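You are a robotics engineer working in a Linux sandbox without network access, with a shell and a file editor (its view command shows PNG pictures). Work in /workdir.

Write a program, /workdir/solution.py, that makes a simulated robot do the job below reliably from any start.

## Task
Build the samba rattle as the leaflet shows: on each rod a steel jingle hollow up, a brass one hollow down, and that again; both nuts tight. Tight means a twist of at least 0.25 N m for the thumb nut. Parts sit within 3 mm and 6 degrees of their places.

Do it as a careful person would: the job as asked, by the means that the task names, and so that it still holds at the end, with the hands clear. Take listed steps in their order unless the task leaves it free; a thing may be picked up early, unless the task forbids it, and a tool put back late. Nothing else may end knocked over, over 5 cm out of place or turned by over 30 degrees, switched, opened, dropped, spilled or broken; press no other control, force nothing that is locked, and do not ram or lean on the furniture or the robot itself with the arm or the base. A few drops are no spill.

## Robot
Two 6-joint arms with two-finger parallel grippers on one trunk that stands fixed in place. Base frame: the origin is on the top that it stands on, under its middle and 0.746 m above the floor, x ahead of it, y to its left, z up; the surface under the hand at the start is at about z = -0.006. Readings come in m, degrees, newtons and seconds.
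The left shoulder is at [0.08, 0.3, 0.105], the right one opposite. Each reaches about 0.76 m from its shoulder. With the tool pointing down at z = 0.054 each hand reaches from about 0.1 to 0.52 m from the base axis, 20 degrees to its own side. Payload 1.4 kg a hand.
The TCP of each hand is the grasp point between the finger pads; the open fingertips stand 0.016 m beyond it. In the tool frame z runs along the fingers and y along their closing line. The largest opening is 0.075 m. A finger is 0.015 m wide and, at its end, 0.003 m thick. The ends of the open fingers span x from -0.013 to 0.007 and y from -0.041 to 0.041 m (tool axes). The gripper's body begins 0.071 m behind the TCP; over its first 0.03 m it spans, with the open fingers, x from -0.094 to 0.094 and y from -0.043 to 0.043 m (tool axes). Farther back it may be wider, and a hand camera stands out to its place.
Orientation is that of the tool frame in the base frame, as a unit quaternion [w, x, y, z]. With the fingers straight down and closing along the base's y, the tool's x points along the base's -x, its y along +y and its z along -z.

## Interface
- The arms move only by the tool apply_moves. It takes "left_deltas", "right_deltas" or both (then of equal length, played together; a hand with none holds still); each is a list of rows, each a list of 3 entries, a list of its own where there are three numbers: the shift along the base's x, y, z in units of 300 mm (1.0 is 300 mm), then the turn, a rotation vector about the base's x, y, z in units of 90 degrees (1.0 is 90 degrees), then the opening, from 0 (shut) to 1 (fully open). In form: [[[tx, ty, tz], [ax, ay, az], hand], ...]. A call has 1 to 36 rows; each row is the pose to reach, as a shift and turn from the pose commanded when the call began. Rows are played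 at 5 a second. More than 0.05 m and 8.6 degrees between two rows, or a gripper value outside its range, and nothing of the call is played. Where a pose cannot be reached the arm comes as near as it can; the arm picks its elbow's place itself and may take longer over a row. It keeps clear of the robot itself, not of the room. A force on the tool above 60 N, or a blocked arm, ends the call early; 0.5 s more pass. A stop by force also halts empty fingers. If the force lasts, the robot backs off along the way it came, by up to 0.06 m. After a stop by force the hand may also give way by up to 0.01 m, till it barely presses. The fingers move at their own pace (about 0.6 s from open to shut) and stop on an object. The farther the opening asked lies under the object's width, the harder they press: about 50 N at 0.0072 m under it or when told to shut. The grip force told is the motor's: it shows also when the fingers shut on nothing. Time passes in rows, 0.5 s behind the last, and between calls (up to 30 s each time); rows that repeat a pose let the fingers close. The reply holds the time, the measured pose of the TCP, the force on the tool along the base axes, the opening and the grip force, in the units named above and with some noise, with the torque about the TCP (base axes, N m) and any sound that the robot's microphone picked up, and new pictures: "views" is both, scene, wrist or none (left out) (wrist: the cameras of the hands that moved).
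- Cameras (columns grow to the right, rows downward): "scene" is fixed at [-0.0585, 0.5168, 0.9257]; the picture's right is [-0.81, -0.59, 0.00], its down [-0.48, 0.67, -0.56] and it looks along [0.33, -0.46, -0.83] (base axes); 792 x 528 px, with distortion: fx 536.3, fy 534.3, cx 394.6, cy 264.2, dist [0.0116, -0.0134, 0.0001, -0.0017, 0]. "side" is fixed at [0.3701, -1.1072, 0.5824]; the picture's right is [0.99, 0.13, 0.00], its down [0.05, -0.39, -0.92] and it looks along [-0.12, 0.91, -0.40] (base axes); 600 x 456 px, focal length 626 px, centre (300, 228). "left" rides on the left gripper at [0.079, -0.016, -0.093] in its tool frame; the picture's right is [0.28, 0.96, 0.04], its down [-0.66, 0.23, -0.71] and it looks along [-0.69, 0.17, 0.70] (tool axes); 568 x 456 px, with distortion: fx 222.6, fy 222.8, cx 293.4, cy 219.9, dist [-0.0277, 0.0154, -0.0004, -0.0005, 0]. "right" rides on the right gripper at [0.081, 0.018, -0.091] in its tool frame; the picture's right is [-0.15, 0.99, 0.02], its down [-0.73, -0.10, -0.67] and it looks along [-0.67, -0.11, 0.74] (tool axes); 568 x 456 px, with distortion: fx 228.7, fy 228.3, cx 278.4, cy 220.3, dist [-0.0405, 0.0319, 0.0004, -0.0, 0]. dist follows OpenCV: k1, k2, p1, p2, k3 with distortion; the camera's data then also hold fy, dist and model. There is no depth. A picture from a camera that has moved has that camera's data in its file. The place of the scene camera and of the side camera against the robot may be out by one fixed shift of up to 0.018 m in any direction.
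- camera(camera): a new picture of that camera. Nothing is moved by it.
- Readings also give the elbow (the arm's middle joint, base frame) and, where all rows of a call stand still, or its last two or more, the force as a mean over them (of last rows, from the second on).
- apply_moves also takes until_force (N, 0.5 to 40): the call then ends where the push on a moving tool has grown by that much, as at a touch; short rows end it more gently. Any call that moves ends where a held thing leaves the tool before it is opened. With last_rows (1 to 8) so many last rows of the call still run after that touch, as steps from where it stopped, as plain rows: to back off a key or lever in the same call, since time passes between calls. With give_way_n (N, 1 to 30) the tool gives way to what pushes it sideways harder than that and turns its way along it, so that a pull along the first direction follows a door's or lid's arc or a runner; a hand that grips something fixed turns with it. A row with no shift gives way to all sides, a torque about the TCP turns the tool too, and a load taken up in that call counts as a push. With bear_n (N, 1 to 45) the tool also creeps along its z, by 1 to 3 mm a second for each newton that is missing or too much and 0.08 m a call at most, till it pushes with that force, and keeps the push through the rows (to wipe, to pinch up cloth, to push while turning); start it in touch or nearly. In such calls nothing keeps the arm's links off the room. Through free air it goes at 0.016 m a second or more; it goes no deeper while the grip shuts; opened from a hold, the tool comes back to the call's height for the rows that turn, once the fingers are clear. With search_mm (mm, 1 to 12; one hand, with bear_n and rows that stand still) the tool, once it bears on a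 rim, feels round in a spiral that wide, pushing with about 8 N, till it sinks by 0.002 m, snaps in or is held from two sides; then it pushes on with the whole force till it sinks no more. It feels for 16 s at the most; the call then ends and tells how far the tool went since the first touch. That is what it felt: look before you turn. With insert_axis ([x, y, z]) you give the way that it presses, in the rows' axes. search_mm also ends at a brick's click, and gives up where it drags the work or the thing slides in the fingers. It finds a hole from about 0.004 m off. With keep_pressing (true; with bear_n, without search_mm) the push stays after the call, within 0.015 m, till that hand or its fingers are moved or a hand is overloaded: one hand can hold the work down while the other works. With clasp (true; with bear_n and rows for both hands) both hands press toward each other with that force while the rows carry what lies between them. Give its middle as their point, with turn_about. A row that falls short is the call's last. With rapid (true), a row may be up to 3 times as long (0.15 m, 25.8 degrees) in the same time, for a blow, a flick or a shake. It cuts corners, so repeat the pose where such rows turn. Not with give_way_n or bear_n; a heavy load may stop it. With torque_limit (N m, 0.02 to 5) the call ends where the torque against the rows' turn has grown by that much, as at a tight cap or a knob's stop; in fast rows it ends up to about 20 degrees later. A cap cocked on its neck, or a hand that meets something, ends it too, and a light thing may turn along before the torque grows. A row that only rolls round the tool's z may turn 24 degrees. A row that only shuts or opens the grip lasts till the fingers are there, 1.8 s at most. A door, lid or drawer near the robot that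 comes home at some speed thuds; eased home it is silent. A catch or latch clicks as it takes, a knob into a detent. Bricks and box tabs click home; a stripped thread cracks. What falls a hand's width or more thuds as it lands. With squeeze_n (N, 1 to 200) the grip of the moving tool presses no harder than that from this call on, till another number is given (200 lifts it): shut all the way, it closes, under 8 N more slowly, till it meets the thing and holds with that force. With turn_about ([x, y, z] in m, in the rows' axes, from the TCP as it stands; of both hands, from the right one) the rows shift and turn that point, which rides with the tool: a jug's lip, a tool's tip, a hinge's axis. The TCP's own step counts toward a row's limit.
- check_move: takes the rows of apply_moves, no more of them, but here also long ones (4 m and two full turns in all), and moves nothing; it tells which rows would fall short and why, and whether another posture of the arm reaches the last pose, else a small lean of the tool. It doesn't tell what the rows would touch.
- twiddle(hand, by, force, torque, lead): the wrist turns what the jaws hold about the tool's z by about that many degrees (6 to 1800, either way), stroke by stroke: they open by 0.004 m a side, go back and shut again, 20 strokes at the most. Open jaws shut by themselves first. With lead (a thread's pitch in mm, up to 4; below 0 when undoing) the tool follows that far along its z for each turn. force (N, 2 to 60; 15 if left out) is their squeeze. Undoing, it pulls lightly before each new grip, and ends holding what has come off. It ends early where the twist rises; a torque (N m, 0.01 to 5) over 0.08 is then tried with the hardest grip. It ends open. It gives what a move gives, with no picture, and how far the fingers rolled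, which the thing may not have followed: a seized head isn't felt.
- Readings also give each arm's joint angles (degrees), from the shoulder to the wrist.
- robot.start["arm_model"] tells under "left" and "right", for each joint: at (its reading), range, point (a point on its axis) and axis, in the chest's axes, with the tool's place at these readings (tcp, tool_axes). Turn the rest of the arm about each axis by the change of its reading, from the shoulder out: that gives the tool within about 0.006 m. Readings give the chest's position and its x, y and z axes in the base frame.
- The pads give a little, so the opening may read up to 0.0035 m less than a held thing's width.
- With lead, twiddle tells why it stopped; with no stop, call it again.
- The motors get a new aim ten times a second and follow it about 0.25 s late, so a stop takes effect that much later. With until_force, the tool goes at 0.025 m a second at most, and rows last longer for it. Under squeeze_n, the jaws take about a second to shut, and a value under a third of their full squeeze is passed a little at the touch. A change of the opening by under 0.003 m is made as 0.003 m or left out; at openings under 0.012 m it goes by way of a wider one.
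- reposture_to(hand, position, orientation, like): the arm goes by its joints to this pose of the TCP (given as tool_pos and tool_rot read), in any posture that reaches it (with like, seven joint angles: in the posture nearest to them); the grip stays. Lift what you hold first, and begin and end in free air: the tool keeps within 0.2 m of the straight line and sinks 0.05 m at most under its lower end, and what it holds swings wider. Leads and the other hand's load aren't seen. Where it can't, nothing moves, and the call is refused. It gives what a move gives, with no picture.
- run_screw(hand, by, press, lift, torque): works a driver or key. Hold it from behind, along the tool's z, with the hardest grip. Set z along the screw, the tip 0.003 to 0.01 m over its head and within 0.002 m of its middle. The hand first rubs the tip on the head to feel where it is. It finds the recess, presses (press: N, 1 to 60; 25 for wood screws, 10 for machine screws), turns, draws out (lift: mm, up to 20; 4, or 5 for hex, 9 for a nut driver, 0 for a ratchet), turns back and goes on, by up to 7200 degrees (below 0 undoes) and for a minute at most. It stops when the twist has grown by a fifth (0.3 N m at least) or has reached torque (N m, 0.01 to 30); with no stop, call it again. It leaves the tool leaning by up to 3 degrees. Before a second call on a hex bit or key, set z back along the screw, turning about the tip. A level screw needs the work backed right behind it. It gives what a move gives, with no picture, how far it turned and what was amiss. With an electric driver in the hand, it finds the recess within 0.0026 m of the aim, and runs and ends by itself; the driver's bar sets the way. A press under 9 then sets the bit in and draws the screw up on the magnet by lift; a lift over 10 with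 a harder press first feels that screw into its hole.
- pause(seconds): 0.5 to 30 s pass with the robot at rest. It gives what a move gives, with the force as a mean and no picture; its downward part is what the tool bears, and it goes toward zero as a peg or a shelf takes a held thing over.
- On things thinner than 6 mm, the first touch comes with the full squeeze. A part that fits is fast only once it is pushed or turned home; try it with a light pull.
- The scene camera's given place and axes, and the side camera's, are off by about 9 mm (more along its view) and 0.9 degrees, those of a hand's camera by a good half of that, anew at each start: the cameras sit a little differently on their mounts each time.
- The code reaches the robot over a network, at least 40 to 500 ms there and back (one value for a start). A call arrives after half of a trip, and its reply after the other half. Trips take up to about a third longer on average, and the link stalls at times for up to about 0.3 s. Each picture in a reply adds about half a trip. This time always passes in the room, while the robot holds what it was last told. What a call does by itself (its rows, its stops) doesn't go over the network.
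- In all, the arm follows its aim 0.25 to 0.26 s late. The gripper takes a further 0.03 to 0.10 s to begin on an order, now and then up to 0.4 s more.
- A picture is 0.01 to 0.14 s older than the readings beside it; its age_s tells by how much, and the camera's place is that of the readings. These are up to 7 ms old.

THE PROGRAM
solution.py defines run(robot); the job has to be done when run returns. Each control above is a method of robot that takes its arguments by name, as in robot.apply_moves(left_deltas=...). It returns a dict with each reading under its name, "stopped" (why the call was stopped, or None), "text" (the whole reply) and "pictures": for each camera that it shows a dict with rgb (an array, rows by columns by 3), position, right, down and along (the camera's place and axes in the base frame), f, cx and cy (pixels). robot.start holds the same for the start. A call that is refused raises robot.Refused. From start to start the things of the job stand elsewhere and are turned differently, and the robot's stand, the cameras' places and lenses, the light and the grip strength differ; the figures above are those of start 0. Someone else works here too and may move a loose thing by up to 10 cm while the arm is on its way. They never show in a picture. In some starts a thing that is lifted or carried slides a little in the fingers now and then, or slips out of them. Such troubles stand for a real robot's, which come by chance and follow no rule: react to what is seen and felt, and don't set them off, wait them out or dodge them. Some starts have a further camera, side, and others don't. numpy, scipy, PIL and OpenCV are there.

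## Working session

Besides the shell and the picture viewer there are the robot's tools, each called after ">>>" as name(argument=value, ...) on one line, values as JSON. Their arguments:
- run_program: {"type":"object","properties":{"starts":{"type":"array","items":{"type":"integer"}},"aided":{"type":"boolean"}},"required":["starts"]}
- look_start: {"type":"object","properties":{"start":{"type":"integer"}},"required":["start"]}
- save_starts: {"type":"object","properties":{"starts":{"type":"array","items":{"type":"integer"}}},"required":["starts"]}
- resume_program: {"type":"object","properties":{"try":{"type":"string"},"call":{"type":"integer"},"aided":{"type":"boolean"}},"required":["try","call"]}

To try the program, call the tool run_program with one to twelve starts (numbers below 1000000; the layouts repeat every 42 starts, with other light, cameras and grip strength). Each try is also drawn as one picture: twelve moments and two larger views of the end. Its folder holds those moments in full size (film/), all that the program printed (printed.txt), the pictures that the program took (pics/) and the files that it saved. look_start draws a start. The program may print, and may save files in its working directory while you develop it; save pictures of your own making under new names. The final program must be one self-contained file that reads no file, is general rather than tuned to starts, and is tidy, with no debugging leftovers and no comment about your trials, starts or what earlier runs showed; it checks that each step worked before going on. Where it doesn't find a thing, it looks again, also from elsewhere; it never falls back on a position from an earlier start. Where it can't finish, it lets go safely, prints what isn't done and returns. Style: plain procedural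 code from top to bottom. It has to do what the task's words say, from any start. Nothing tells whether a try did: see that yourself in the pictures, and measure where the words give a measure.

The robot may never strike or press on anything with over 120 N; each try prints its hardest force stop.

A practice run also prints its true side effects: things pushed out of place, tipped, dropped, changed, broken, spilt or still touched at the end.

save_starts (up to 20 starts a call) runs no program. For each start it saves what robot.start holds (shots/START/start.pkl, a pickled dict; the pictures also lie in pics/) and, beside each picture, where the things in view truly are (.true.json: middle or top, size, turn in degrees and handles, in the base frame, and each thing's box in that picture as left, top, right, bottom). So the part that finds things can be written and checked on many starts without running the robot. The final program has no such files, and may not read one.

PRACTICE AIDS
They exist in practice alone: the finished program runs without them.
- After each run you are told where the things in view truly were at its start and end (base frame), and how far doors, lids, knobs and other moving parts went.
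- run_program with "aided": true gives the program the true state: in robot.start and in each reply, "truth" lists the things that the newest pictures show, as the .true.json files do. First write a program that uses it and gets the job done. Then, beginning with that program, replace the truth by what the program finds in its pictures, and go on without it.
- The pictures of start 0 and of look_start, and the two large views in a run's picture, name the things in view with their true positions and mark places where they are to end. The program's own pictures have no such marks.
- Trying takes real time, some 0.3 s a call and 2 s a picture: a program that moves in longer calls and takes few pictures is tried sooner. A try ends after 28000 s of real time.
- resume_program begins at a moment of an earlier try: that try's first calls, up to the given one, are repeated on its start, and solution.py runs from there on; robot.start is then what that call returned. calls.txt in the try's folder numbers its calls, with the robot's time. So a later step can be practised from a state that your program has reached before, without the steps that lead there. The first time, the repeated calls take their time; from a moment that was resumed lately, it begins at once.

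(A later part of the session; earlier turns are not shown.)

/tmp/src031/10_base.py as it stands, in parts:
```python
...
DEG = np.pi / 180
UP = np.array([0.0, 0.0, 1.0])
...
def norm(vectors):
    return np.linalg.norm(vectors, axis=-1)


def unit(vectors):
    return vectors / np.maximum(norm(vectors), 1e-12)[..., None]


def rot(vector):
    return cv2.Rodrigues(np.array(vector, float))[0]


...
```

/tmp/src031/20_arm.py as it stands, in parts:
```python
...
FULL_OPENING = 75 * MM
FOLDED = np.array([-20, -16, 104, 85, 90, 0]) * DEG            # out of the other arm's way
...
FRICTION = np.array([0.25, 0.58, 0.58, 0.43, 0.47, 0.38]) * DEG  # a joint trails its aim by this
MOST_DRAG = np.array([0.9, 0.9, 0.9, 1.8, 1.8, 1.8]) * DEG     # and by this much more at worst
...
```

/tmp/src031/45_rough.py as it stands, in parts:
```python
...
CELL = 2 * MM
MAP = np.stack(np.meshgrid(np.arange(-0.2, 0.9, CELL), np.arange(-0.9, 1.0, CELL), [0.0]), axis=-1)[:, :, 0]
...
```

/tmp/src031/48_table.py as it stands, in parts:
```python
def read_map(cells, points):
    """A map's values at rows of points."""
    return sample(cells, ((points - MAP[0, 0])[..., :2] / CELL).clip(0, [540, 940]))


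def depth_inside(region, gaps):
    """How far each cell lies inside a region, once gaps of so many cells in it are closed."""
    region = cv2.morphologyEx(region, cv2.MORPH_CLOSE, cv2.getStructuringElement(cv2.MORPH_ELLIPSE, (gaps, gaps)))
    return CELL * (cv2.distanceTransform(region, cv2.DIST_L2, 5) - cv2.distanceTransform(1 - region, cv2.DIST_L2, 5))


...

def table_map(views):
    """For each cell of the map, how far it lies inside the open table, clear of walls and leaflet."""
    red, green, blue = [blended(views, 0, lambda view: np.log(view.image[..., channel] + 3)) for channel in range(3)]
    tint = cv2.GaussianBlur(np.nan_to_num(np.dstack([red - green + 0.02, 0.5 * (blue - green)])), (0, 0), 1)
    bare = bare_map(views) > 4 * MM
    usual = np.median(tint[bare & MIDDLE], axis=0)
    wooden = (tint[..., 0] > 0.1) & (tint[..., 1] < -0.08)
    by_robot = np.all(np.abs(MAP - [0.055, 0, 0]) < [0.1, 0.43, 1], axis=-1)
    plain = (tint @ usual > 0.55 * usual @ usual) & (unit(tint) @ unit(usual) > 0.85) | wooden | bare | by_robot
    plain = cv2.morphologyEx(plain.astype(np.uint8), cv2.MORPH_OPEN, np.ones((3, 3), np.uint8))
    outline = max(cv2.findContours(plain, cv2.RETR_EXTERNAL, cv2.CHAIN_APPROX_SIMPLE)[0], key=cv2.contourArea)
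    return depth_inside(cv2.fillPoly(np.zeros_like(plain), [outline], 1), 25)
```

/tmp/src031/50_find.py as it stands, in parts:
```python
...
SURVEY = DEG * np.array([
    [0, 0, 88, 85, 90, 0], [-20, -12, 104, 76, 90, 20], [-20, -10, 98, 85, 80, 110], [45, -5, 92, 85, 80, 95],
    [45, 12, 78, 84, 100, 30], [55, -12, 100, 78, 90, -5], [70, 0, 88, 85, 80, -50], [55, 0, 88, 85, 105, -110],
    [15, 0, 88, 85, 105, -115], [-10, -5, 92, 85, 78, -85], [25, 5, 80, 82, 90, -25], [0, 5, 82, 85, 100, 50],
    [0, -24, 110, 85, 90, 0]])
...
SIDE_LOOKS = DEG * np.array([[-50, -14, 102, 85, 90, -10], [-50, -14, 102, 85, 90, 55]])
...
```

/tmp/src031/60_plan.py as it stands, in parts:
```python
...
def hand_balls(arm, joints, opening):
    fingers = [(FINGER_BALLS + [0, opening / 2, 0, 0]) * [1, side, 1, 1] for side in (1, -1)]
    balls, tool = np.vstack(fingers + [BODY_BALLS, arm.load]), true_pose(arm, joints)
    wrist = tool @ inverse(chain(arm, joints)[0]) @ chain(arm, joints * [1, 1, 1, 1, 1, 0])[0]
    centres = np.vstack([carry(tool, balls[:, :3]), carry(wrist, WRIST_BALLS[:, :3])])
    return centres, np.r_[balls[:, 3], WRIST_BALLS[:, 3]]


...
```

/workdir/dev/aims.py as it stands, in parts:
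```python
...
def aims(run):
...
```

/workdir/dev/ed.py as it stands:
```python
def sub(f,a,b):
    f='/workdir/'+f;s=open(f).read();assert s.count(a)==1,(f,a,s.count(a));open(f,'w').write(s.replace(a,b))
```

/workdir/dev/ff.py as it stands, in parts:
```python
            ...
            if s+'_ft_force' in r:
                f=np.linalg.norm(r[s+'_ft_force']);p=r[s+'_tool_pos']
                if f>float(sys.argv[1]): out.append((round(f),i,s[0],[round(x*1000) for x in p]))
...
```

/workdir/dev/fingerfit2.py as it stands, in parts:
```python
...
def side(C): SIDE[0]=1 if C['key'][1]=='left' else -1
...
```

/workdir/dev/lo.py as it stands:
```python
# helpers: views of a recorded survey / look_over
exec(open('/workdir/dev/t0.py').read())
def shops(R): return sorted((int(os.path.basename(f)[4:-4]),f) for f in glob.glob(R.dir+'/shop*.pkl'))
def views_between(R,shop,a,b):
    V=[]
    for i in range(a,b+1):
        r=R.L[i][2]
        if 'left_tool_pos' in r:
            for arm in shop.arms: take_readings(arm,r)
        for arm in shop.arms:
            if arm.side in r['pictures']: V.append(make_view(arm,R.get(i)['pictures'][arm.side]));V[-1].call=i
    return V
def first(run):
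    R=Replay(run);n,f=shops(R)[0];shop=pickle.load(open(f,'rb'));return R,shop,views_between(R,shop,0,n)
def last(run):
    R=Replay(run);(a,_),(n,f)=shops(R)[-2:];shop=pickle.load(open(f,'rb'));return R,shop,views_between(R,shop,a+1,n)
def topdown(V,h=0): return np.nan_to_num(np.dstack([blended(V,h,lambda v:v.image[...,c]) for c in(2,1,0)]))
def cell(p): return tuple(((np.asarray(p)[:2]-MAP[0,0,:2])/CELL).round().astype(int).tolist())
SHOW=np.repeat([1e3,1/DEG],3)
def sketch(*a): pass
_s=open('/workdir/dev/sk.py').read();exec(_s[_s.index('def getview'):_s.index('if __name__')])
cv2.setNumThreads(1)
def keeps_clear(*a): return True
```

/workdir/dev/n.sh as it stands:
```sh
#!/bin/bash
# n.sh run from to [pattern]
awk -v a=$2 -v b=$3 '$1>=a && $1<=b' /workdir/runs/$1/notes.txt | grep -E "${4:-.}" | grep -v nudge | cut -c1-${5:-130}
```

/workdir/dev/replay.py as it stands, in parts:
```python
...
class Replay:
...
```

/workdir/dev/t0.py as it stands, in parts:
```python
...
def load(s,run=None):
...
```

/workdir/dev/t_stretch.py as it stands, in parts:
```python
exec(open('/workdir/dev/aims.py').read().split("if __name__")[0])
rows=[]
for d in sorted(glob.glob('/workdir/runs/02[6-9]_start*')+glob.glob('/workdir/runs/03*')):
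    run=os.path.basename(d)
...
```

View /tmp/a.png

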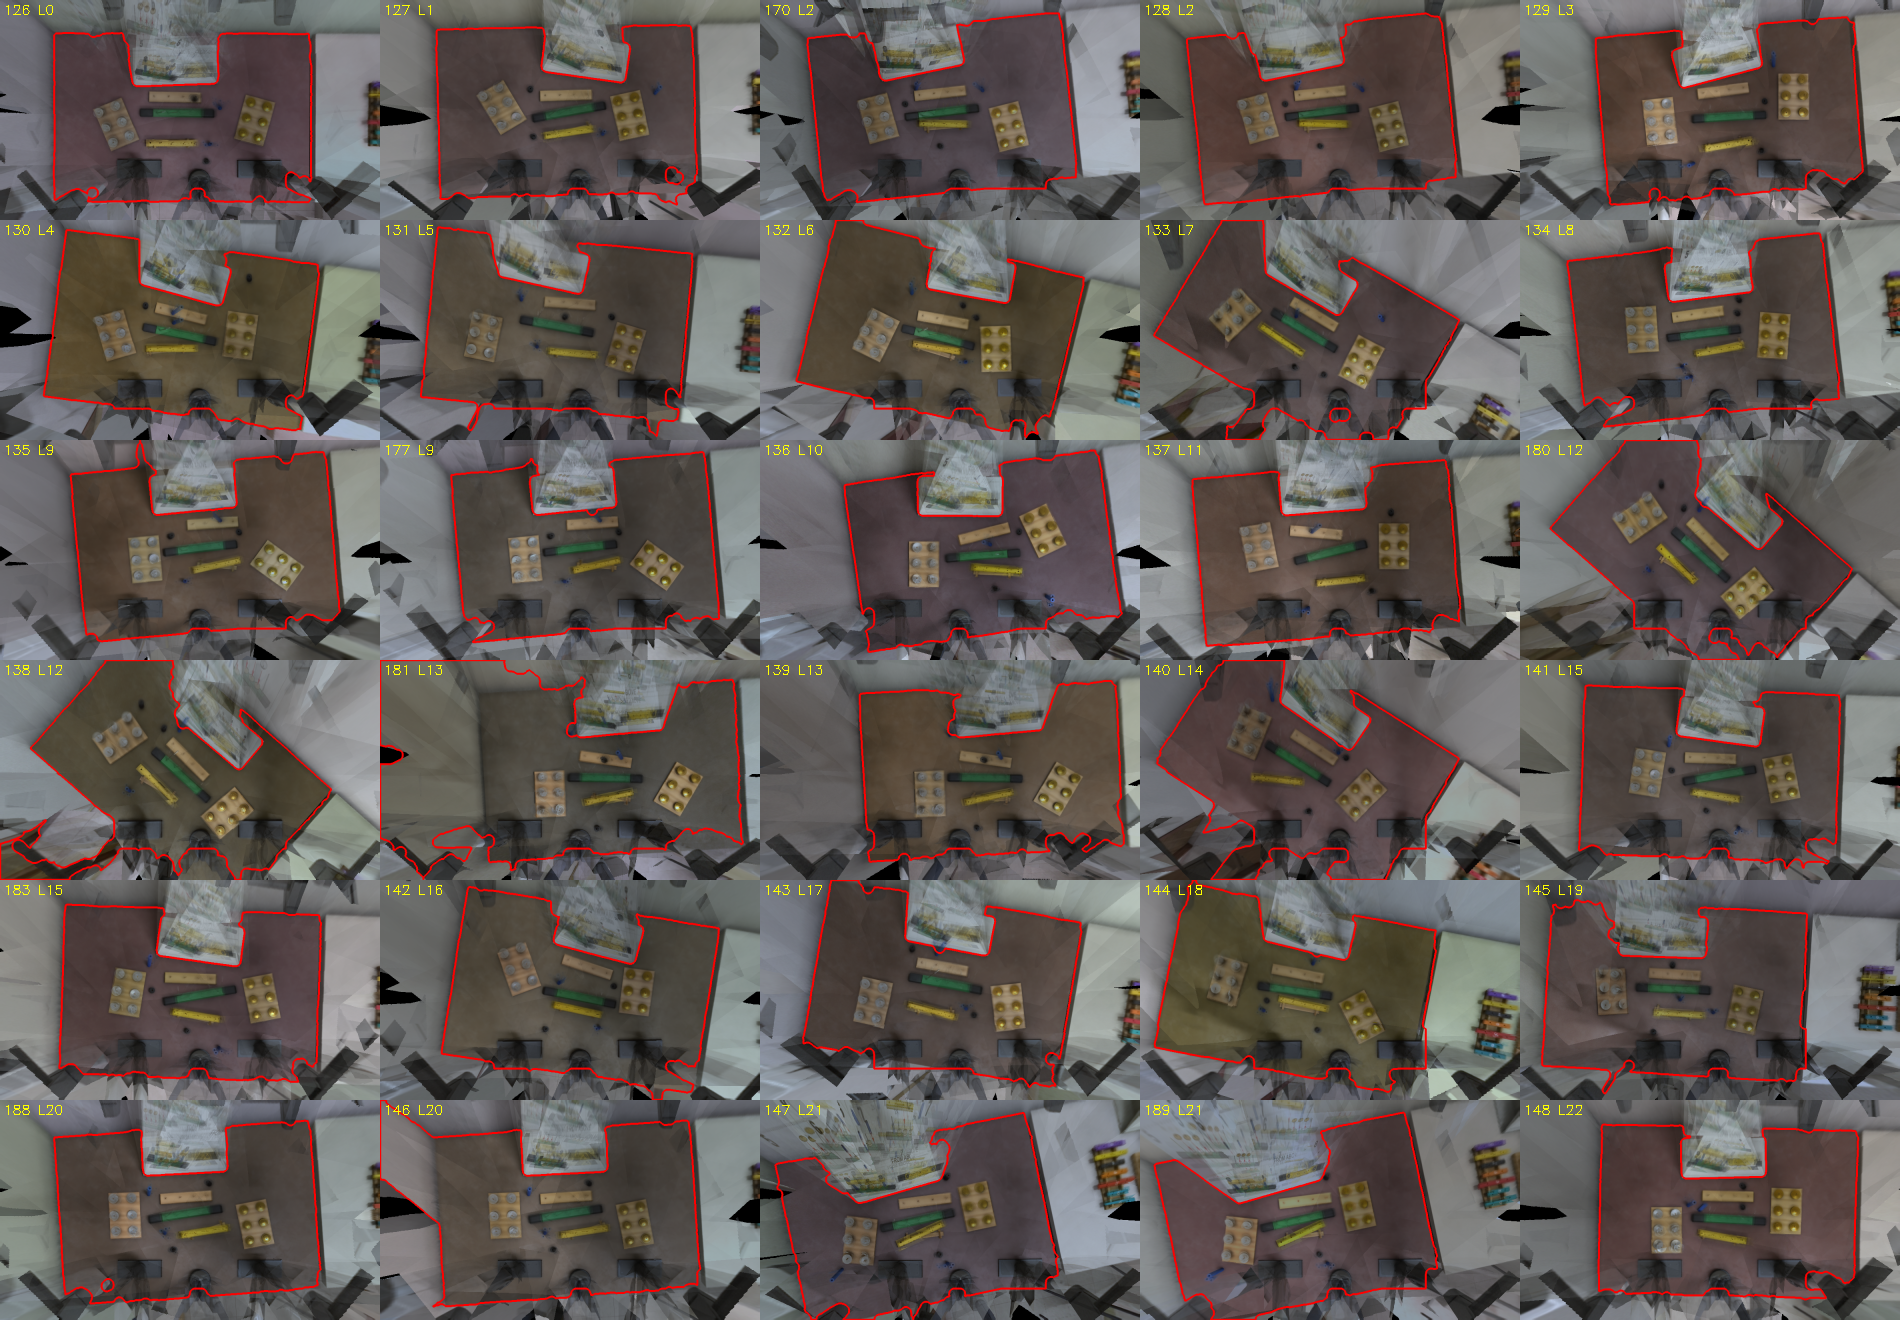

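```bash
cd /workdir; (python3 dev/maps.py 0 01[5-9] 02[0-5] & sleep 3; python3 dev/maps.py 1 01[5-9] 02[0-5]; wait) 2>&1 | tail -3; ls dev/cache/map_* | wc -l
cat > dev/t_sides.py <<'E'
exec(open('/workdir/dev/lo.py').read())
import time
def within_edges(shade):
    shade = cv2.GaussianBlur(shade, (0, 0), 1.5)
    slopes = np.nan_to_num(np.dstack([*np.gradient(shade, axis=(1, 0)), 0 * shade]))
    near = norm(MAP - [0.35, 0, 0]) < 0.9
    edges = []
    cells,slopes=MAP[near][::3],slopes[near][::3]
    clear=np.minimum(norm(slopes)/0.02,1)
    for angle in np.arange(-135, 135) * DEG:
        outward = rot(UP * angle)[:, 0]
        votes = np.bincount((cells @ outward / (3 * CELL)).astype(int).clip(0), clear*(unit(slopes) @ outward > 0.96))
        votes[:60] = 0
        b=votes.argmax();v=votes.copy();v[b-6:b+7]=0
        edges.append((votes.max(), votes.argmax() * 3 * CELL, angle,v.max()))
    edges = np.reshape(edges, (3, 90, 4))
    return edges[:, edges[..., 0].sum(axis=0).argmax()]
fs=sorted(glob.glob('/workdir/dev/cache/map_*'),key=lambda f:int(f.split('start')[1][:-4])%42)
for f in fs:
    z=np.load(f);s=int(f.split('start')[1][:-4]);t=time.time()
    e=within_edges(z['rgb'].astype(np.float32)[...,1])
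    print(s%42,s,round(e[1,2]/DEG),(e[:,1]*1e3).round().astype(int),round(1e3*(e[0,1]+e[2,1])),e[:,0].round().astype(int),e[:,3].round().astype(int))
print(time.time()-t)
E
python3 dev/t_sides.py > /tmp/sides.txt; awk '{printf "%s | ", $0; if(NR%2==0) print ""}' /tmp/sides.txt | tr -s ' '
```

```text
112
0 126 1 [582 744 738] 1320 [359 417 271] [ 54 224 59] | 0 0 0 [576 756 744] 1320 [418 279 240] [ 55 200 70] | 
0 0 1 [576 744 738] 1314 [399 317 243] [ 48 230 70] | 1 1 2 [612 774 696] 1308 [374 475 373] [ 37 157 126] | 
1 127 2 [606 768 714] 1320 [386 416 272] [ 34 184 72] | 2 170 6 [606 780 684] 1290 [409 352 328] [ 39 139 109] | 
2 128 6 [612 780 708] 1320 [415 312 262] [ 44 139 65] | 2 2 6 [612 780 684] 1296 [412 266 217] [ 48 146 104] | 
2 2 6 [612 780 702] 1314 [421 275 214] [ 42 146 94] | 3 129 5 [738 762 582] 1320 [402 410 297] [ 64 145 77] | 
3 3 5 [738 756 564] 1302 [412 430 343] [ 44 194 91] | 4 4 -7 [534 762 768] 1302 [387 463 379] [ 43 89 119] | 
4 130 -7 [528 762 786] 1314 [343 440 280] [77 97 66] | 4 4 -7 [528 762 768] 1296 [397 462 369] [ 52 88 134] | 
5 131 -5 [516 792 804] 1320 [396 340 281] [ 63 154 75] | 5 5 -5 [516 786 804] 1320 [388 427 280] [ 48 145 82] | 
6 6 -13 [486 750 810] 1296 [380 480 336] [ 57 183 143] | 6 132 -13 [486 750 816] 1302 [332 444 340] [ 48 184 119] | 
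7 133 -29 [360 654 960] 1320 [133 503 137] [ 28 252 113] | 7 7 -29 [360 654 954] 1314 [112 525 117] [ 22 223 101] | 
8 8 7 [630 780 696] 1326 [404 389 231] [ 44 241 65] | 8 134 6 [618 774 696] 1314 [408 419 258] [ 45 234 83] | 
9 135 5 [720 780 594] 1314 [390 326 337] [ 44 218 92] | 9 177 5 [720 780 594] 1314 [409 318 325] [ 58 209 111] | 
9 9 5 [720 780 594] 1314 [420 308 323] [ 58 213 90] | 10 10 8 [822 768 498] 1320 [381 248 323] [ 57 101 35] | 
10 136 8 [822 750 492] 1314 [373 384 305] [ 55 120 58] | 11 137 5 [624 768 696] 1320 [422 330 290] [ 44 229 63] | 
11 11 5 [624 768 696] 1320 [424 287 298] [ 34 227 74] | 11 11 5 [624 756 678] 1302 [422 290 281] [ 34 229 72] | 
12 180 -41 [360 636 942] 1302 [258 434 271] [ 35 226 82] | 12 138 -41 [360 642 942] 1302 [252 433 245] [ 29 243 67] | 
13 181 3 [834 756 474] 1308 [367 256 316] [ 33 171 48] | 13 13 4 [840 780 468] 1308 [365 236 352] [ 32 204 45] | 
13 139 3 [834 756 474] 1308 [344 295 317] [ 37 179 31] | 14 140 -32 [636 672 990] 1626 [ 54 477 177] [ 52 186 67] | 
14 14 -32 [372 672 990] 1362 [ 56 494 226] [ 33 215 72] | 15 141 -2 [600 768 720] 1320 [414 359 311] [ 34 167 86] | 
15 183 -2 [606 750 696] 1302 [399 317 384] [ 38 167 145] | 15 15 -2 [600 756 720] 1320 [400 351 295] [ 65 166 86] | 
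16 142 -9 [612 780 702] 1314 [400 304 322] [ 66 108 87] | 16 16 -9 [618 762 684] 1302 [410 437 383] [ 47 119 150] | 
16 16 -9 [618 762 684] 1302 [410 433 377] [ 49 131 148] | 17 143 -9 [516 786 786] 1302 [351 404 341] [ 47 216 120] | 
17 17 -10 [510 786 792] 1302 [385 337 324] [ 60 201 121] | 18 18 -11 [378 738 924] 1302 [366 416 118] [ 61 162 73] | 
18 144 -10 [378 738 924] 1302 [341 465 165] [ 53 164 53] | 19 145 -3 [420 774 894] 1314 [369 355 134] [ 57 246 65] | 
19 19 -3 [420 768 882] 1302 [352 428 228] [ 40 249 75] | 19 19 -3 [420 768 882] 1302 [342 434 229] [ 46 245 71] | 
19 19 -3 [420 768 882] 1302 [340 445 217] [ 43 242 75] | 20 188 4 [630 762 678] 1308 [418 297 294] [ 30 220 116] | 
20 20 4 [624 762 696] 1320 [417 307 249] [ 63 222 72] | 20 146 4 [624 780 690] 1314 [419 310 280] [ 37 219 75] | 
21 147 12 [516 756 360] 876 [407 290 83] [ 49 172 81] | 21 189 12 [522 756 780] 1302 [410 262 196] [ 47 159 43] | 
22 22 -1 [690 768 624] 1314 [412 331 347] [ 63 182 119] | 22 22 -2 [690 762 630] 1320 [409 336 335] [ 58 161 114] | 
22 148 -1 [696 762 624] 1320 [352 335 351] [ 46 192 92] | 22 190 -1 [690 762 618] 1308 [367 369 325] [ 31 183 107] | 
23 23 -6 [432 774 870] 1302 [394 309 230] [ 46 194 123] | 23 149 -6 [432 768 864] 1296 [395 359 308] [ 51 205 123] | 
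23 23 -6 [432 774 864] 1296 [385 303 249] [ 55 210 124] | 23 23 -6 [432 774 864] 1296 [388 310 255] [ 46 196 122] | 
24 192 -6 [516 756 804] 1320 [393 391 257] [ 60 171 54] | 24 150 -6 [516 762 786] 1302 [388 420 325] [ 74 131 92] | 
24 24 -6 [516 762 780] 1296 [384 484 323] [ 47 152 160] | 25 25 8 [486 792 396] 882 [384 227 97] [ 96 198 77] | 
25 151 8 [486 792 402] 888 [402 298 94] [ 44 198 46] | 26 152 13 [402 768 438] 840 [370 202 56] [ 91 175 39] | 
26 26 13 [402 768 432] 834 [383 232 53] [ 99 172 33] | 26 194 13 [402 774 450] 852 [376 249 52] [ 94 166 34] | 
26 26 13 [402 768 426] 828 [383 238 50] [100 173 37] | 27 195 -8 [444 732 852] 1296 [398 417 312] [ 62 166 84] | 
27 153 -8 [444 732 858] 1302 [340 471 283] [ 58 174 100] | 27 27 -9 [438 744 858] 1296 [381 405 344] [ 65 168 102] | 
28 154 -3 [570 720 726] 1296 [328 404 281] [ 57 135 100] | 28 28 -3 [576 720 726] 1302 [396 492 318] [ 28 130 134] | 
29 29 -4 [444 696 858] 1302 [365 541 284] [ 60 209 92] | 29 197 -4 [444 702 876] 1320 [354 502 167] [ 52 185 88] | 
29 155 -5 [438 702 864] 1302 [412 492 224] [ 50 181 69] | 29 29 -4 [444 702 858] 1302 [343 539 291] [ 57 200 84] | 
30 198 -36 [636 672 978] 1614 [ 52 445 95] [ 49 206 69] | 30 30 -36 [642 672 972] 1614 [ 45 481 216] [ 32 205 87] | 
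30 30 -36 [642 672 972] 1614 [ 66 488 229] [ 35 211 88] | 30 72 -36 [ 606 672 1002] 1608 [ 57 408 121] [ 44 187 66] | 
30 156 -36 [648 672 978] 1626 [ 42 440 244] [ 37 223 88] | 31 31 2 [564 798 762] 1326 [394 268 276] [ 49 111 65] | 
31 157 2 [564 792 756] 1320 [412 286 281] [ 64 113 58] | 31 199 1 [558 786 762] 1320 [417 321 271] [ 75 123 52] | 
32 200 0 [582 714 720] 1302 [352 378 235] [ 47 202 100] | 32 32 1 [588 720 738] 1326 [365 410 239] [ 36 163 89] | 
32 158 1 [588 720 714] 1302 [372 445 360] [ 37 162 115] | 33 201 -1 [618 780 696] 1314 [403 253 299] [ 33 141 86] | 
33 159 -1 [618 774 696] 1314 [416 289 298] [ 35 144 83] | 34 160 2 [498 744 804] 1302 [364 390 282] [ 47 188 57] | 
34 34 2 [498 744 804] 1302 [381 478 307] [ 39 182 66] | 35 161 -12 [570 750 732] 1302 [370 417 330] [ 35 129 95] | 
35 35 -11 [570 756 750] 1320 [342 458 270] [ 32 139 55] | 36 36 -3 [678 804 630] 1308 [353 292 352] [ 60 184 101] | 
36 162 -1 [690 798 606] 1296 [388 357 386] [ 47 135 119] | 37 205 -10 [528 774 774] 1302 [396 362 335] [ 39 205 137] | 
37 163 -10 [522 768 774] 1296 [384 426 329] [ 49 208 127] | 38 38 -4 [588 792 726] 1314 [410 316 350] [ 38 147 110] | 
38 164 -4 [588 810 708] 1296 [387 214 333] [ 54 142 168] | 39 39 -4 [600 774 696] 1296 [377 380 408] [ 53 186 143] | 
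39 165 -4 [600 774 696] 1296 [385 409 316] [ 53 178 141] | 40 40 -1 [546 768 774] 1320 [375 297 245] [ 54 153 52] | 
40 166 -1 [546 774 756] 1302 [393 405 275] [ 47 127 123] | 41 167 -11 [396 756 900] 1296 [349 443 263] [ 54 155 44] | 
41 41 -11 [396 762 900] 1296 [376 348 290] [ 46 182 43] | 41 209 -11 [402 762 900] 1302 [335 400 296] [ 58 142 51] | 
1.5718815326690674 | 
```

```bash
cd /workdir; python3 - <<'E'
exec(open('dev/ed.py').read())
sub('src/48_table.py','''def table_map(views):''','''def between_ends(shade):
    """For each cell of the map, how far it lies inside the table's two ends, if they show as long straight edges."""
    slopes = np.nan_to_num(np.dstack([*np.gradient(cv2.GaussianBlur(shade, (0, 0), 1.5), axis=(1, 0)), 0 * shade]))
    near, strip = norm(MAP - [0.35, 0, 0]) < 0.9, 3 * CELL
    cells, slopes = MAP[near][::3], slopes[near][::3]
    facing, lengths = unit(slopes), CELL * np.minimum(norm(slopes) / 0.02, 1)
    edges = []
    for angle in np.arange(-135, 135) * DEG:
        outward = rot(UP * angle)[:, 0]
        distances = cells @ outward
        lines = np.bincount((distances / strip).astype(int).clip(0),
                            lengths * (facing @ outward > 0.96) * (distances > 0.36))
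        edges.append((lines.max(), (lines.argmax() + 1) * strip, *outward))
    edges = np.reshape(edges, (3, 90, 5))    # right, far and left, for each way that the table may be turned
    ends = edges[::2, edges[..., 0].sum(axis=0).argmax()]
    ends = ends[ends[:, 0] > 0.3]
    return (ends[:, 1] - MAP @ ends[:, 2:].T).min(axis=2, initial=1).astype(np.float32)


def table_map(views):''')
sub('src/48_table.py','''    return depth_inside(cv2.fillPoly(np.zeros_like(plain), [outline], 1), 25)''','''    return np.minimum(depth_inside(cv2.fillPoly(np.zeros_like(plain), [outline], 1), 25), between_ends(green))''')
E
cat > dev/t_sides.py <<'E'
exec(open('/workdir/dev/lo.py').read())
fs=sorted(glob.glob('/workdir/dev/cache/map_*'),key=lambda f:int(f.split('start')[1][:-4])%42)
shop=pickle.load(open('/workdir/runs/031_start181/shop65.pkl','rb'))
for f in fs:
    z=np.load(f);s=int(f.split('start')[1][:-4])
    old=z['table'].astype(np.float32);new=np.minimum(old,between_ends(z['rgb'].astype(np.float32)[...,1]))
    P=z['parts'][None]
    sl=[[round(1e3*float(min(read_map(t,hand_balls(a,j,FULL_OPENING)[0][None]).min() for j in SIDE_LOOKS))) for a in shop.arms] for t in(old,new)]
    a=shop.arms[0]
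    sv=round(1e3*float(min((read_map(new,hand_balls(a,j,FULL_OPENING)[0][None])[0]-hand_balls(a,j,FULL_OPENING)[1]).min() for j in np.vstack([np.linspace(SURVEY[1],SURVEY[2],8),[FOLDED,SURVEY[9]]]))))
    dp=(read_map(old,P)-read_map(new,P)).max()
    if dp>0.006 or sl[0]!=sl[1] and (np.abs(np.subtract(*sl)).max()>8) or sv<70: print(s%42,s,sl,'part',round(1e3*float(dp)),round(1e3*float(read_map(new,P).min())),'survey',sv)
E
python3 dev/t_sides.py
```

```text
10 10 [[112, 63], [13, 63]] part 0 56 survey 64
10 136 [[-12, 88], [-12, 88]] part 0 101 survey 41
13 181 [[91, 81], [-32, 81]] part 0 -4 survey 12
13 13 [[-51, 64], [-51, 64]] part 0 22 survey -3
13 139 [[-51, 91], [-51, 91]] part 0 8 survey -3
21 147 [[134, -66], [134, -66]] part 0 24 survey 31
21 189 [[132, -64], [132, -64]] part 0 21 survey 31
26 152 [[171, -113], [171, -153]] part 0 58 survey 76
26 26 [[172, -113], [172, -153]] part 0 58 survey 77
26 194 [[171, -113], [171, -153]] part 0 57 survey 76
26 26 [[172, -113], [172, -153]] part 0 57 survey 77
29 29 [[-25, -85], [-25, -85]] part 0 46 survey -58
29 197 [[-24, -101], [-24, -101]] part 0 46 survey -59
29 155 [[-25, -103], [-25, -103]] part 0 46 survey -60
29 29 [[-25, -85], [-25, -85]] part 0 46 survey -58
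```

```bash
cd /workdir; dev/n.sh 031_start181 66 1470 'PLAN|TROUB|LAY'; dev/n.sh 031_start181 66 262 'miss|sunk' | cut -c1-70 | head -50
```

```text
153 PLAN steel 56 left (6, 6, 0.02)
260 TROUBLE the hand does not get over the pin
336 TROUBLE the frame is not where it was
392 TROUBLE it was put back
459 TROUBLE it is not on the frame
551 PLAN steel 0 left (12, 12, 0.08)
610 TROUBLE the hand does not get over the pin
696 TROUBLE the hand does not get over the pin
782 TROUBLE the hand does not get over the pin
844 TROUBLE it was put back
911 TROUBLE it is not on the frame
1002 PLAN steel 0 right (18, 18, 0.2)
1033 PLAN steel 56 right (18, 18, 0.37)
1063 PLAN steel -56 left (24, 24, 0.4)
1125 TROUBLE the hand does not get over the pin
1213 TROUBLE the hand does not get over the pin
1299 TROUBLE the hand does not get over the pin
1349 TROUBLE it was put back
1416 TROUBLE it is not on the frame
1416 PLAN steel -56 right (30, 30, 0.51)
1462 PLAN brass 0 right (0, 0, 0.0)
168 miss [ 4.45 -4.91 -4.9 ] -0.0
177 miss [ 5.23 -6.    0.65] -0.0
186 miss [ 5.66 -7.19  3.02] -0.0
195 miss [ 3.47 -4.22  4.3 ] -0.0
204 miss [ 0.35 -1.01  3.35] -0.0
214 sunk [ 2.64 -0.41 -1.19] [0.8, 1.3, 2.9]
217 miss [ 3.17 -3.2  -9.42] -0.0
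226 miss [ 5.86 -7.18  2.71] -0.0
235 miss [ 3.02 -3.15  4.11] -0.0
244 miss [ 5.26 -8.19  6.06] -0.0
253 miss [ 3.68 -5.59  0.01] -0.0
```

```bash
cd /workdir; cat dev/aims.py; python3 dev/aims.py 031_start181 164 190; awk '$1>=164 && $1<=190' runs/031_start181/notes.txt | grep nudge | head
```

```text
exec(open('/workdir/dev/lo.py').read())
def aims(run):
    R=Replay(run);n,f=shops(R)[0];shop=pickle.load(open(f,'rb'))
    cmd={a.side:read_pose(R.L[0][2],a.side) for a in shop.arms};out=[]
    for i,(name,kw,r) in enumerate(R.L):
        if name!='apply_moves' or 'refused' in r: continue
        for arm in shop.arms:
            take_readings(arm,r)
            rows=kw.get(arm.side+'_deltas')
            if rows:
                cmd[arm.side]=nudged(cmd[arm.side],np.r_[np.array(rows[-1][0])*0.3,np.array(rows[-1][1])*np.pi/2])
                q=arm.joints.copy()
                for _ in range(6): q=q+np.linalg.lstsq(jacobian(arm,q),step_between(chain(arm,q)[0],cmd[arm.side]),rcond=1e-3)[0]
                out.append((i,arm.side,len(rows),q,arm.joints.copy(),r))
        if r['stopped'] or 'out of reach' in r['text']:
            for arm in shop.arms: cmd[arm.side]=chain(arm,arm.joints)[0]
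    return R,shop,out
if __name__=='__main__':
    R,shop,out=aims(sys.argv[1])
    for i,s,n,q,j,r in out:
        if int(sys.argv[2])<=i<=int(sys.argv[3]):
            arm=shop.arms[s=='right']
            tau=jacobian(arm,j).T@np.r_[r[s+'_ft_force'],r[s+'_torque']]
            print(i,s[0],n,'%.1f'%r['time'],(q/DEG)[1:4],(q-j)/DEG,(tau/STIFFNESS/DEG)[1:4],'STOP' if r['stopped'] or 'out of reach' in r['text'] else '')
164 l 4 194.9 [-11.97 109.14  76.03] [ 2.22  0.77 -1.52  0.66  0.53  1.48] [0.17 0.38 0.8 ] 
165 l 10 197.9 [40.86 43.82 82.17] [ 0.89  3.66 -5.09  2.66  0.28  0.24] [0.65 0.98 5.07] 
167 l 9 201.1 [47.97 44.42 83.37] [ 0.92  3.86 -6.1   3.56  0.12 -0.16] [-0.14 -0.15 -0.63] 
169 l 3 203.0 [48.64 44.77 83.24] [ 0.59  4.11 -6.43  3.57 -0.06 -0.02] [0.61 0.97 5.1 ] 
170 l 3 204.3 [48.64 44.78 83.24] [ 0.52  3.71 -6.02  3.45  0.08 -0.1 ] [0.71 0.93 4.19] 
171 l 3 205.7 [48.64 44.78 83.24] [ 0.46  3.62 -5.85  3.52 -0.27 -0.25] [-0.82 -0.88 -3.16] 
172 l 3 207.1 [48.63 44.79 83.23] [ 0.41  3.81 -6.22  3.72 -0.14 -0.48] [0.71 1.22 6.49] 
173 l 3 208.5 [48.63 44.78 83.24] [ 0.52  3.51 -5.74  3.43  0.07 -0.26] [0.44 0.77 4.12] 
174 l 3 209.9 [48.63 44.79 83.23] [ 0.49  3.73 -6.1   3.63 -0.11 -0.33] [0.26 0.42 2.14] 
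175 l 3 211.3 [48.63 44.79 83.24] [ 0.47  3.6  -5.84  3.45  0.02 -0.39] [-0.02  0.1   0.96] 
176 l 3 212.7 [48.63 44.79 83.23] [ 0.42  3.75 -5.82  3.31 -0.43 -0.44] [0.54 0.97 5.38] 
178 l 3 214.7 [50.43 41.84 85.43] [ 0.43  3.91 -5.89  3.52  0.02 -0.56] [0.18 0.35 2.11] 
179 l 3 216.1 [50.42 41.85 85.42] [ 0.41  3.91 -6.29  3.69 -0.51 -0.56] [-0.02  0.28  2.45] 
180 l 3 217.5 [50.42 41.85 85.42] [ 0.4   4.01 -6.47  3.82 -0.31 -0.48] [0.17 0.54 3.65] 
181 l 3 218.9 [50.42 41.84 85.42] [ 0.43  3.68 -5.76  3.35 -0.33 -0.38] [0.52 1.01 5.98] 
182 l 3 220.2 [50.42 41.85 85.41] [ 0.43  3.54 -5.65  3.2  -0.35 -0.37] [0.36 0.58 3.11] 
183 l 3 221.6 [50.43 41.84 85.42] [ 0.52  3.74 -5.97  3.29 -0.2  -0.39] [0.53 0.67 3.13] 
184 l 3 223.0 [50.42 41.85 85.42] [ 0.48  3.98 -6.4   3.4  -0.29 -0.35] [0.33 0.73 4.49] 
185 l 3 224.3 [50.42 41.85 85.42] [ 0.45  3.99 -6.47  3.43 -0.3  -0.37] [0.67 1.23 6.96] 
187 l 4 226.5 [53.11 36.82 88.6 ] [ 0.43  4.47 -7.41  4.18 -0.02 -0.56] [0.82 1.6  9.85] 
188 l 3 227.9 [53.11 36.82 88.59] [ 0.36  5.04 -8.48  4.76 -0.11 -0.29] [0.44 1.09 7.17] 
189 l 3 229.3 [53.11 36.82 88.59] [ 0.51  4.53 -7.48  4.49 -0.08 -0.33] [-0.79 -1.15 -6.1 ] 
190 l 3 230.7 [53.12 36.8  88.6 ] [ 0.57  4.64 -7.49  4.18 -0.03 -0.26] [0.38 0.87 5.67] 
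```

```bash
cd /workdir; cat > /tmp/t.py <<'E'
exec(open('/workdir/dev/lo.py').read())
for run,sh in (('031_start181','shop65'),('026_start139',None),('026_start136',None)):
    z=np.load(f'/workdir/dev/cache/map_{run}.npz');t=between_ends(z['rgb'].astype(np.float32)[...,1])
    shop=pickle.load(open(shops(Replay(run))[0][1],'rb'));a=shop.arms[0]
    print(run,a.errors[:6]/DEG)
    P=np.vstack([SURVEY,[FOLDED,SURVEY[0]]])
    for i in range(len(P)-1):
        m=[]
        for j in np.linspace(P[i],P[i+1],8):
            c,r=hand_balls(a,j,FULL_OPENING);d=read_map(t,c[None])[0]-r;m.append((round(float(d.min())*1e3),int(d.argmin())))
        if min(m)[0]<60: print(i,m)
E
python3 /tmp/t.py
```

```text
031_start181 [ 0.34  0.76  0.62 -0.33  1.45  1.54]
0 [(132, 11), (119, 12), (105, 12), (93, 12), (79, 29), (66, 29), (54, 29), (43, 29)]
1 [(43, 29), (46, 29), (52, 29), (61, 29), (63, 42), (63, 42), (62, 42), (61, 26)]
8 [(135, 41), (108, 41), (84, 41), (63, 41), (46, 41), (31, 41), (20, 41), (12, 41)]
9 [(12, 41), (34, 41), (59, 41), (85, 41), (112, 41), (142, 41), (172, 41), (203, 41)]
12 [(126, 11), (118, 12), (108, 12), (99, 12), (88, 12), (78, 12), (68, 12), (56, 29)]
13 [(56, 29), (64, 12), (72, 12), (82, 12), (93, 12), (105, 12), (119, 12), (132, 11)]
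026_start139 [ 0.47  0.58  0.56 -0.24  1.57  1.85]
0 [(132, 11), (119, 12), (105, 12), (92, 12), (79, 29), (66, 29), (54, 29), (43, 29)]
1 [(43, 29), (46, 29), (52, 29), (61, 29), (63, 42), (63, 42), (62, 42), (61, 26)]
8 [(134, 41), (108, 41), (84, 41), (63, 41), (46, 41), (31, 41), (20, 41), (12, 41)]
9 [(12, 41), (35, 41), (59, 41), (85, 41), (113, 41), (142, 41), (172, 41), (204, 41)]
12 [(126, 11), (118, 12), (108, 12), (98, 12), (88, 12), (78, 12), (67, 12), (56, 29)]
13 [(56, 29), (64, 12), (72, 12), (82, 12), (93, 12), (105, 12), (119, 12), (132, 11)]
026_start136 [ 0.2   0.83  1.19 -3.34  0.08 -1.06]
8 [(196, 41), (168, 41), (143, 41), (120, 41), (100, 41), (83, 41), (69, 41), (58, 41)]
9 [(58, 41), (81, 41), (105, 41), (131, 41), (158, 41), (187, 41), (217, 41), (247, 41)]
```

```bash
cd /workdir; cat > /tmp/t.py <<'E'
s=open('/workdir/dev/aims.py').read();exec(s[:s.index("if __name__")])
for d in sorted(glob.glob('/workdir/runs/02[89]*')+glob.glob('/workdir/runs/03*')):
    R,shop,out=aims(os.path.basename(d));stop=[i for i,s,n,q,j,r in out if r['stopped'] or 'out of reach' in r['text']]
    nut=[i for i,s,n,q,j,r in out if r['stopped'] and 'torque' in r['stopped']][0]
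    res=[]
    for side in('left','right'):
        for lo,hi in((0,stop[0]),(stop[0],nut)):
            L=np.array([(q-j)/DEG for i,s,n,q,j,r in out if s==side and lo<i<hi and j[2]>60*DEG and r[s+'_tool_pos'][2]>0.135 and norm(r[s+'_torque'])<0.12])
            if len(L):
                ex=(np.abs(L)-(MOST_DRAG+FRICTION)/DEG).max(axis=1)
                if ex.max()>0: res.append(f'{side[0]} {"pre" if lo==0 else "post"} {(ex>0).sum()}/{len(L)} max {ex.max():.1f} j{(np.abs(L)-(MOST_DRAG+FRICTION)/DEG)[ex.argmax()].argmax()}')
    if res: print(os.path.basename(d),[s for s in stop if s<nut][:3],res)
E
python3 /tmp/t.py
```

```text
028_start153 [754] ['l pre 2/84 max 0.2 j2', 'l post 1/45 max 0.0 j2', 'r pre 1/44 max 0.7 j2']
028_start156 [285, 287, 288] ['l post 2/51 max 0.1 j2']
028_start157 [] ['l pre 1/72 max 0.9 j2']
028_start159 [] ['l pre 3/109 max 0.6 j2', 'r pre 1/106 max 0.3 j2']
028_start189 [] ['l pre 2/99 max 0.2 j2', 'r pre 2/49 max 0.0 j2']
028_start194 [895] ['l pre 1/86 max 0.2 j2', 'l post 33/63 max 1.6 j2', 'r post 1/63 max 0.2 j2']
029_start130 [] ['l pre 3/77 max 0.1 j2']
029_start161 [] ['l pre 2/51 max 0.1 j2']
029_start162 [] ['l pre 2/45 max 0.6 j2', 'r pre 3/44 max 0.3 j2']Traceback (most recent call last):
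  File "/tmp/t.py", line 4, in <module>
    nut=[i for i,s,n,q,j,r in out if r['stopped'] and 'torque' in r['stopped']][0]
        ~~~~~~~~~~~~~~~~~~~~~~~~~~~~~~~~~~~~~~~~~~~~~~~~~~~~~~~~~~~~~~~~~~~~~~~^^^
IndexError: list index out of range
```

```bash
cd /workdir; dev/n.sh 031_start201 0 3000 'PLAN|TROUB|LAY|!! .*(left the|reach|leaves|slip)' | cut -c1-150 | grep -B1 -A1 -E 'TROUB|!!'; echo; dev/n.sh 031_start170 0 3000 'PLAN|TROUB|LAY|!!' | cut -c1-110 | grep -B2 -A1 TROUB; cat src/80_nuts.py src/90_run.py
```

```text
246 PLAN brass 56 right (12, 12, 0.08)
289 !! apply_moves stopped in row 5 (right hand): the held thing left the tool; the commanded pose is now the measured one []
289 TROUBLE it slipped out of the fingers
289 TROUBLE it has to be found again
358 TROUBLE it is not on the frame
391 PLAN brass 56 right (12, 12, 0.08)
--
635 PLAN brass -56 right (6, 6, 0.02)
678 TROUBLE the hand did not get there
765 TROUBLE the fingers closed on nothing
838 TROUBLE the hand did not get there
1026 PLAN brass 56 left (0, 0, 0.0)

1025 PLAN nut 106 left (0, 0, 0.0)
1084 PLAN nut -106 left (6, 6, 0.02)
1097 TROUBLE the hand did not get there
1223 !! apply_moves stopped in row 8 (left hand): the torque grew by the amount asked; the commanded pose is n


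# ---------------------------------------------------------------- tightening the nuts

TIGHT = 0.45          # N m, with a good margin over what is asked
FIRM = 0.35           # N m, enough where the fingers slip at it stroke after stroke
HOLD = 10             # N on the handle
NUT_SEAT = 82.8 * MM  # where a nut ends
HANDLE = 158          # mm along the frame
TURNED_AT = UP * 11 * MM   # in the tool frame


def plan_hold(shop, arm, x):
    """The tool pose in which shut fingers rest on the handle at x, or None."""
    point, columns = carry(shop.frame, [x * MM, 0, 18 * MM]), obstacles(shop, arm)
    best = 4, None
    for pitch, turn in product(PITCHES, (0, -30 * DEG, 30 * DEG)):
        cost = (pitch / (30 * DEG)) ** 2 + 0.25 * turn ** 2
        if cost < best[0]:
            tool = hand_pose(point, UP * 16 * MM, heading(point - arm.points[0]) + turn, pitch)
            cost += stance_cost(shop, columns, arm, raised(tool, 12 * MM), 0, 20 * MM)
            best = min(best, (cost, tool), key=lambda stance: stance[0])
    return best[1]


def hold_down(shop, arm, tool):
    """Press on a handle with shut fingers, and stay there."""
    arm.grip = 40 * MM
    come_over(shop, arm, tool, tool[2, 3] + 50 * MM)
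    planned = shop.frame
    tool = find_frame(shop, [look(arm)], [planned], 12, 8) @ inverse(planned) @ tool
    arm.grip = 13 * MM
    straight(arm, raised(tool, 12 * MM))
    bring(arm, np.zeros(3), tool[:3, 3] + UP * 10 * MM, 1.5 * MM)
    straight(arm, tool, 4 * MM, press=2)
    arm.rest = arm.joints
    follow(arm, [arm.rest], 4 * MM, press=HOLD)
    note("hold", step_between(tool, tool_now(arm)) * SHOW, arm.reply[arm.side + "_ft_force"])  # dev
    require(norm(tool_now(arm)[:3, 3] - tool[:3, 3]) < 7 * MM, "the other hand did not come to rest on the handle")


def plan_strokes(shop, arm, nut):
    """The pitch and the first and last bearing of the widest clockwise stroke that has room."""
    centre, columns = carry(shop.frame, nut.place[:3, 3]), obstacles(shop, arm, without=nut)
    bearings = heading(centre - arm.points[0]) + np.arange(90, -91, -15) * DEG
    best = 0, None
    for pitch in PITCHES:
        free = [stance_cost(shop, columns, arm, hand_pose(centre + UP * 8 * MM, TURNED_AT, bearing, pitch),
                            40 * MM, 8 * MM) < 0.8 for bearing in bearings]
        for first, last in combinations(range(len(bearings)), 2):
            worth = (last - first) * np.cos(1.5 * pitch)
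            if all(free[first:last + 1]) and worth > best[0]:
                best = worth, SimpleNamespace(arm=arm, pitch=pitch, first=bearings[first], last=bearings[last])
    return best[1]


def swing(stroke, centre, start, end, **options):
    """Turn the hand about the vertical through a point, from one bearing to another."""
    arm, path = stroke.arm, [stroke.arm.joints]
    for bearing in np.linspace(start, end, int(abs(end - start) / (7 * DEG)) + 2):
        path.append(joints_for(arm, hand_pose(centre, TURNED_AT, bearing, stroke.pitch), path[-1], margin=-2 * DEG))
        require(path[-1] is not None, "the hand cannot turn there")
    ways = np.gradient(path[1:], axis=0)
    return follow(arm, [joints + lead(3 * way) for joints, way in zip(path[1:], ways)], **options)


def wind(stroke, centre):
    """Turn the gripped nut through one stroke, slowly where it resists. Gives the bearing reached and the most twist."""
    arm, bearing, most = stroke.arm, stroke.first, 0
    idle, slow_until, give_up = arm.reply[arm.side + "_torque"][2], bearing - 2 * DEG, stroke.last
    while bearing > give_up and most < TIGHT and holding(arm):
        slowly = bearing > slow_until
        goal = max(bearing - (3 if slowly else 36) * DEG, stroke.last)
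        went = swing(stroke, centre, bearing, goal, press=3, torque_limit=1 if slowly else 0.2)
        if not went:    # a stop also ends the other hand's push
            follow(arm.other, [arm.other.rest], 4 * MM, press=HOLD)
        lag = wrapped(bearing_of(tool_now(arm)) - goal)
        twist = min(arm.reply[arm.side + "_torque"][2] - idle, 1.2 * STIFFNESS[5] * lag) * went * holding(arm)
        bearing, most = goal if went else goal + lag, max(most, twist)
        if twist > 0.15 or not went:
            slow_until = bearing - 36 * DEG
        if twist > FIRM:
            give_up = max(give_up, bearing - 40 * DEG)
        note("wind", round((stroke.first - bearing) / DEG), went, round(lag / DEG, 1), round(arm.reply[arm.side + "_torque"][2] - idle, 2), arm.reply["left_ft_force"], arm.reply["right_ft_force"], round(arm.opening / MM, 1))  # dev
    return bearing + wrapped(bearing_of(tool_now(arm)) - bearing), most


def see_nut(shop, arm, nut):
    """The middle of a nut on its post."""
    views = [look(arm)]
    frame = find_frame(shop, views, [shop.frame], 8, 8)
    place = see_on_pin(views, frame, "nut", nut.place[0, 3] / MM, NUT_SEAT)
    require(place is not None, "it is not on its post")
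    nut.place = at_height(nut.place, (inverse(frame) @ place)[2, 3])
    return place[:3, 3]


def tighten(shop, nut):
    """Screw a nut down until it is tight, while the other hand holds the frame by its far handle."""
    x = nut.place[0, 3] / MM
    arm = shop.arms[bool(x * shop.frame[1, 0] < 0)]
    hold = plan_hold(shop, arm.other, -np.sign(x) * HANDLE)
    require(hold is not None, "the other hand cannot hold the frame")
    hold_down(shop, arm.other, hold)
    stroke = plan_strokes(shop, arm, nut)
    require(stroke, "there is no room to turn it")
    note("STROKE", x, arm.side, round(stroke.pitch / DEG), round((stroke.first - stroke.last) / DEG))  # dev
    arm.grip = WIDTH["nut"] + 15 * MM
    come_over(shop, arm, hand_pose(carry(shop.frame, nut.place[:3, 3]), TURNED_AT, stroke.first, stroke.pitch), 135 * MM)
    home, twists = see_nut(shop, arm, nut), [0]
    for height in (22 * MM, 3 * MM):
        straight(arm, hand_pose(home + UP * height, TURNED_AT, stroke.first, stroke.pitch))
    while twists[-1] < TIGHT and min(twists[-3:]) < FIRM:
        require(len(twists) * (stroke.first - stroke.last) < 10 * 2 * np.pi, "it turns without getting tight")
        if len(twists) > 1:
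            swing(stroke, centre + UP * 2 * MM, bearing, stroke.first)
        centre = see_nut(shop, arm, nut)
        bring(arm, TURNED_AT, centre, 1.2 * MM)
        set_grip(arm, WIDTH["nut"] - 9 * MM)
        require(holding(arm) and arm.opening < WIDTH["nut"] + 2 * MM, "the fingers did not close on it")
        homeward = np.clip((home - centre) * [0.4, 0.4, 0], -2 * MM, 2 * MM)
        bearing, twist = wind(stroke, centre + homeward)
        twists.append(twist)
        set_grip(arm, WIDTH["nut"] + 15 * MM)
    straight(arm, raised(tool_now(arm), 30 * MM))
    see_nut(shop, arm, nut)
    require(nut.place[2, 3] < NUT_SEAT + 4 * MM, "it jams before it is down")


# ---------------------------------------------------------------- the job

# The leaflet's steps: the kind of part, the pins that each get one, and the height at which it sits.
STEPS = [("steel", RODS, 22.3 * MM), ("brass", RODS, 23.3 * MM), ("steel", RODS, 33 * MM), ("brass", RODS, 34 * MM),
         ("sleeve", POSTS, 40 * MM), ("rail", [0], 67.5 * MM), ("nut", POSTS, 89.3 * MM)]


def set_frame_handy(shop):
    """Move the bare frame if the two hands cannot work on it where it stands."""
    for _ in range(2):
        if awkwardness(shop, "frame", shop.frame) > 1:
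            succeeds("frame", lay_ready, shop, SimpleNamespace(kind="frame", place=shop.frame))
            clear_away(shop)
            take_stock(shop, look_over(shop))


def make_tight(shop, nut):
    """Tighten a nut, with a fresh look at the frame after each mishap."""
    for _ in range(4):
        tight = succeeds("nut", tighten, shop, nut)
        clear_away(shop)
        if tight:
            shop.tight += 1
            return
        succeeds("frame", seek_frame, shop, look_over(shop))


def run(robot):
    shop = open_shop(robot)
    try:
        survey(shop)
        set_frame_handy(shop)
        for kind, pins, seat in STEPS:
            checkpoint(shop)  # dev
            pins = list(pins)
            while pins:
                pins.remove(add_part(shop, kind, pins, seat))
        for nut in shop.built[-2:]:
            checkpoint(shop)  # dev
            make_tight(shop, nut)
        require(shop.tight == COUNT["nut"], "a nut could not be tightened")
        print("The rattle is built and both nuts are tight.")
    except (RuntimeError, robot.Refused) as trouble:
        print(f"Not finished: {trouble}.")
        print(f"Parts not fitted: {dict(missing(shop))}. Nuts not tight: {COUNT['nut'] - shop.tight}.")
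        clear_away(shop)
```

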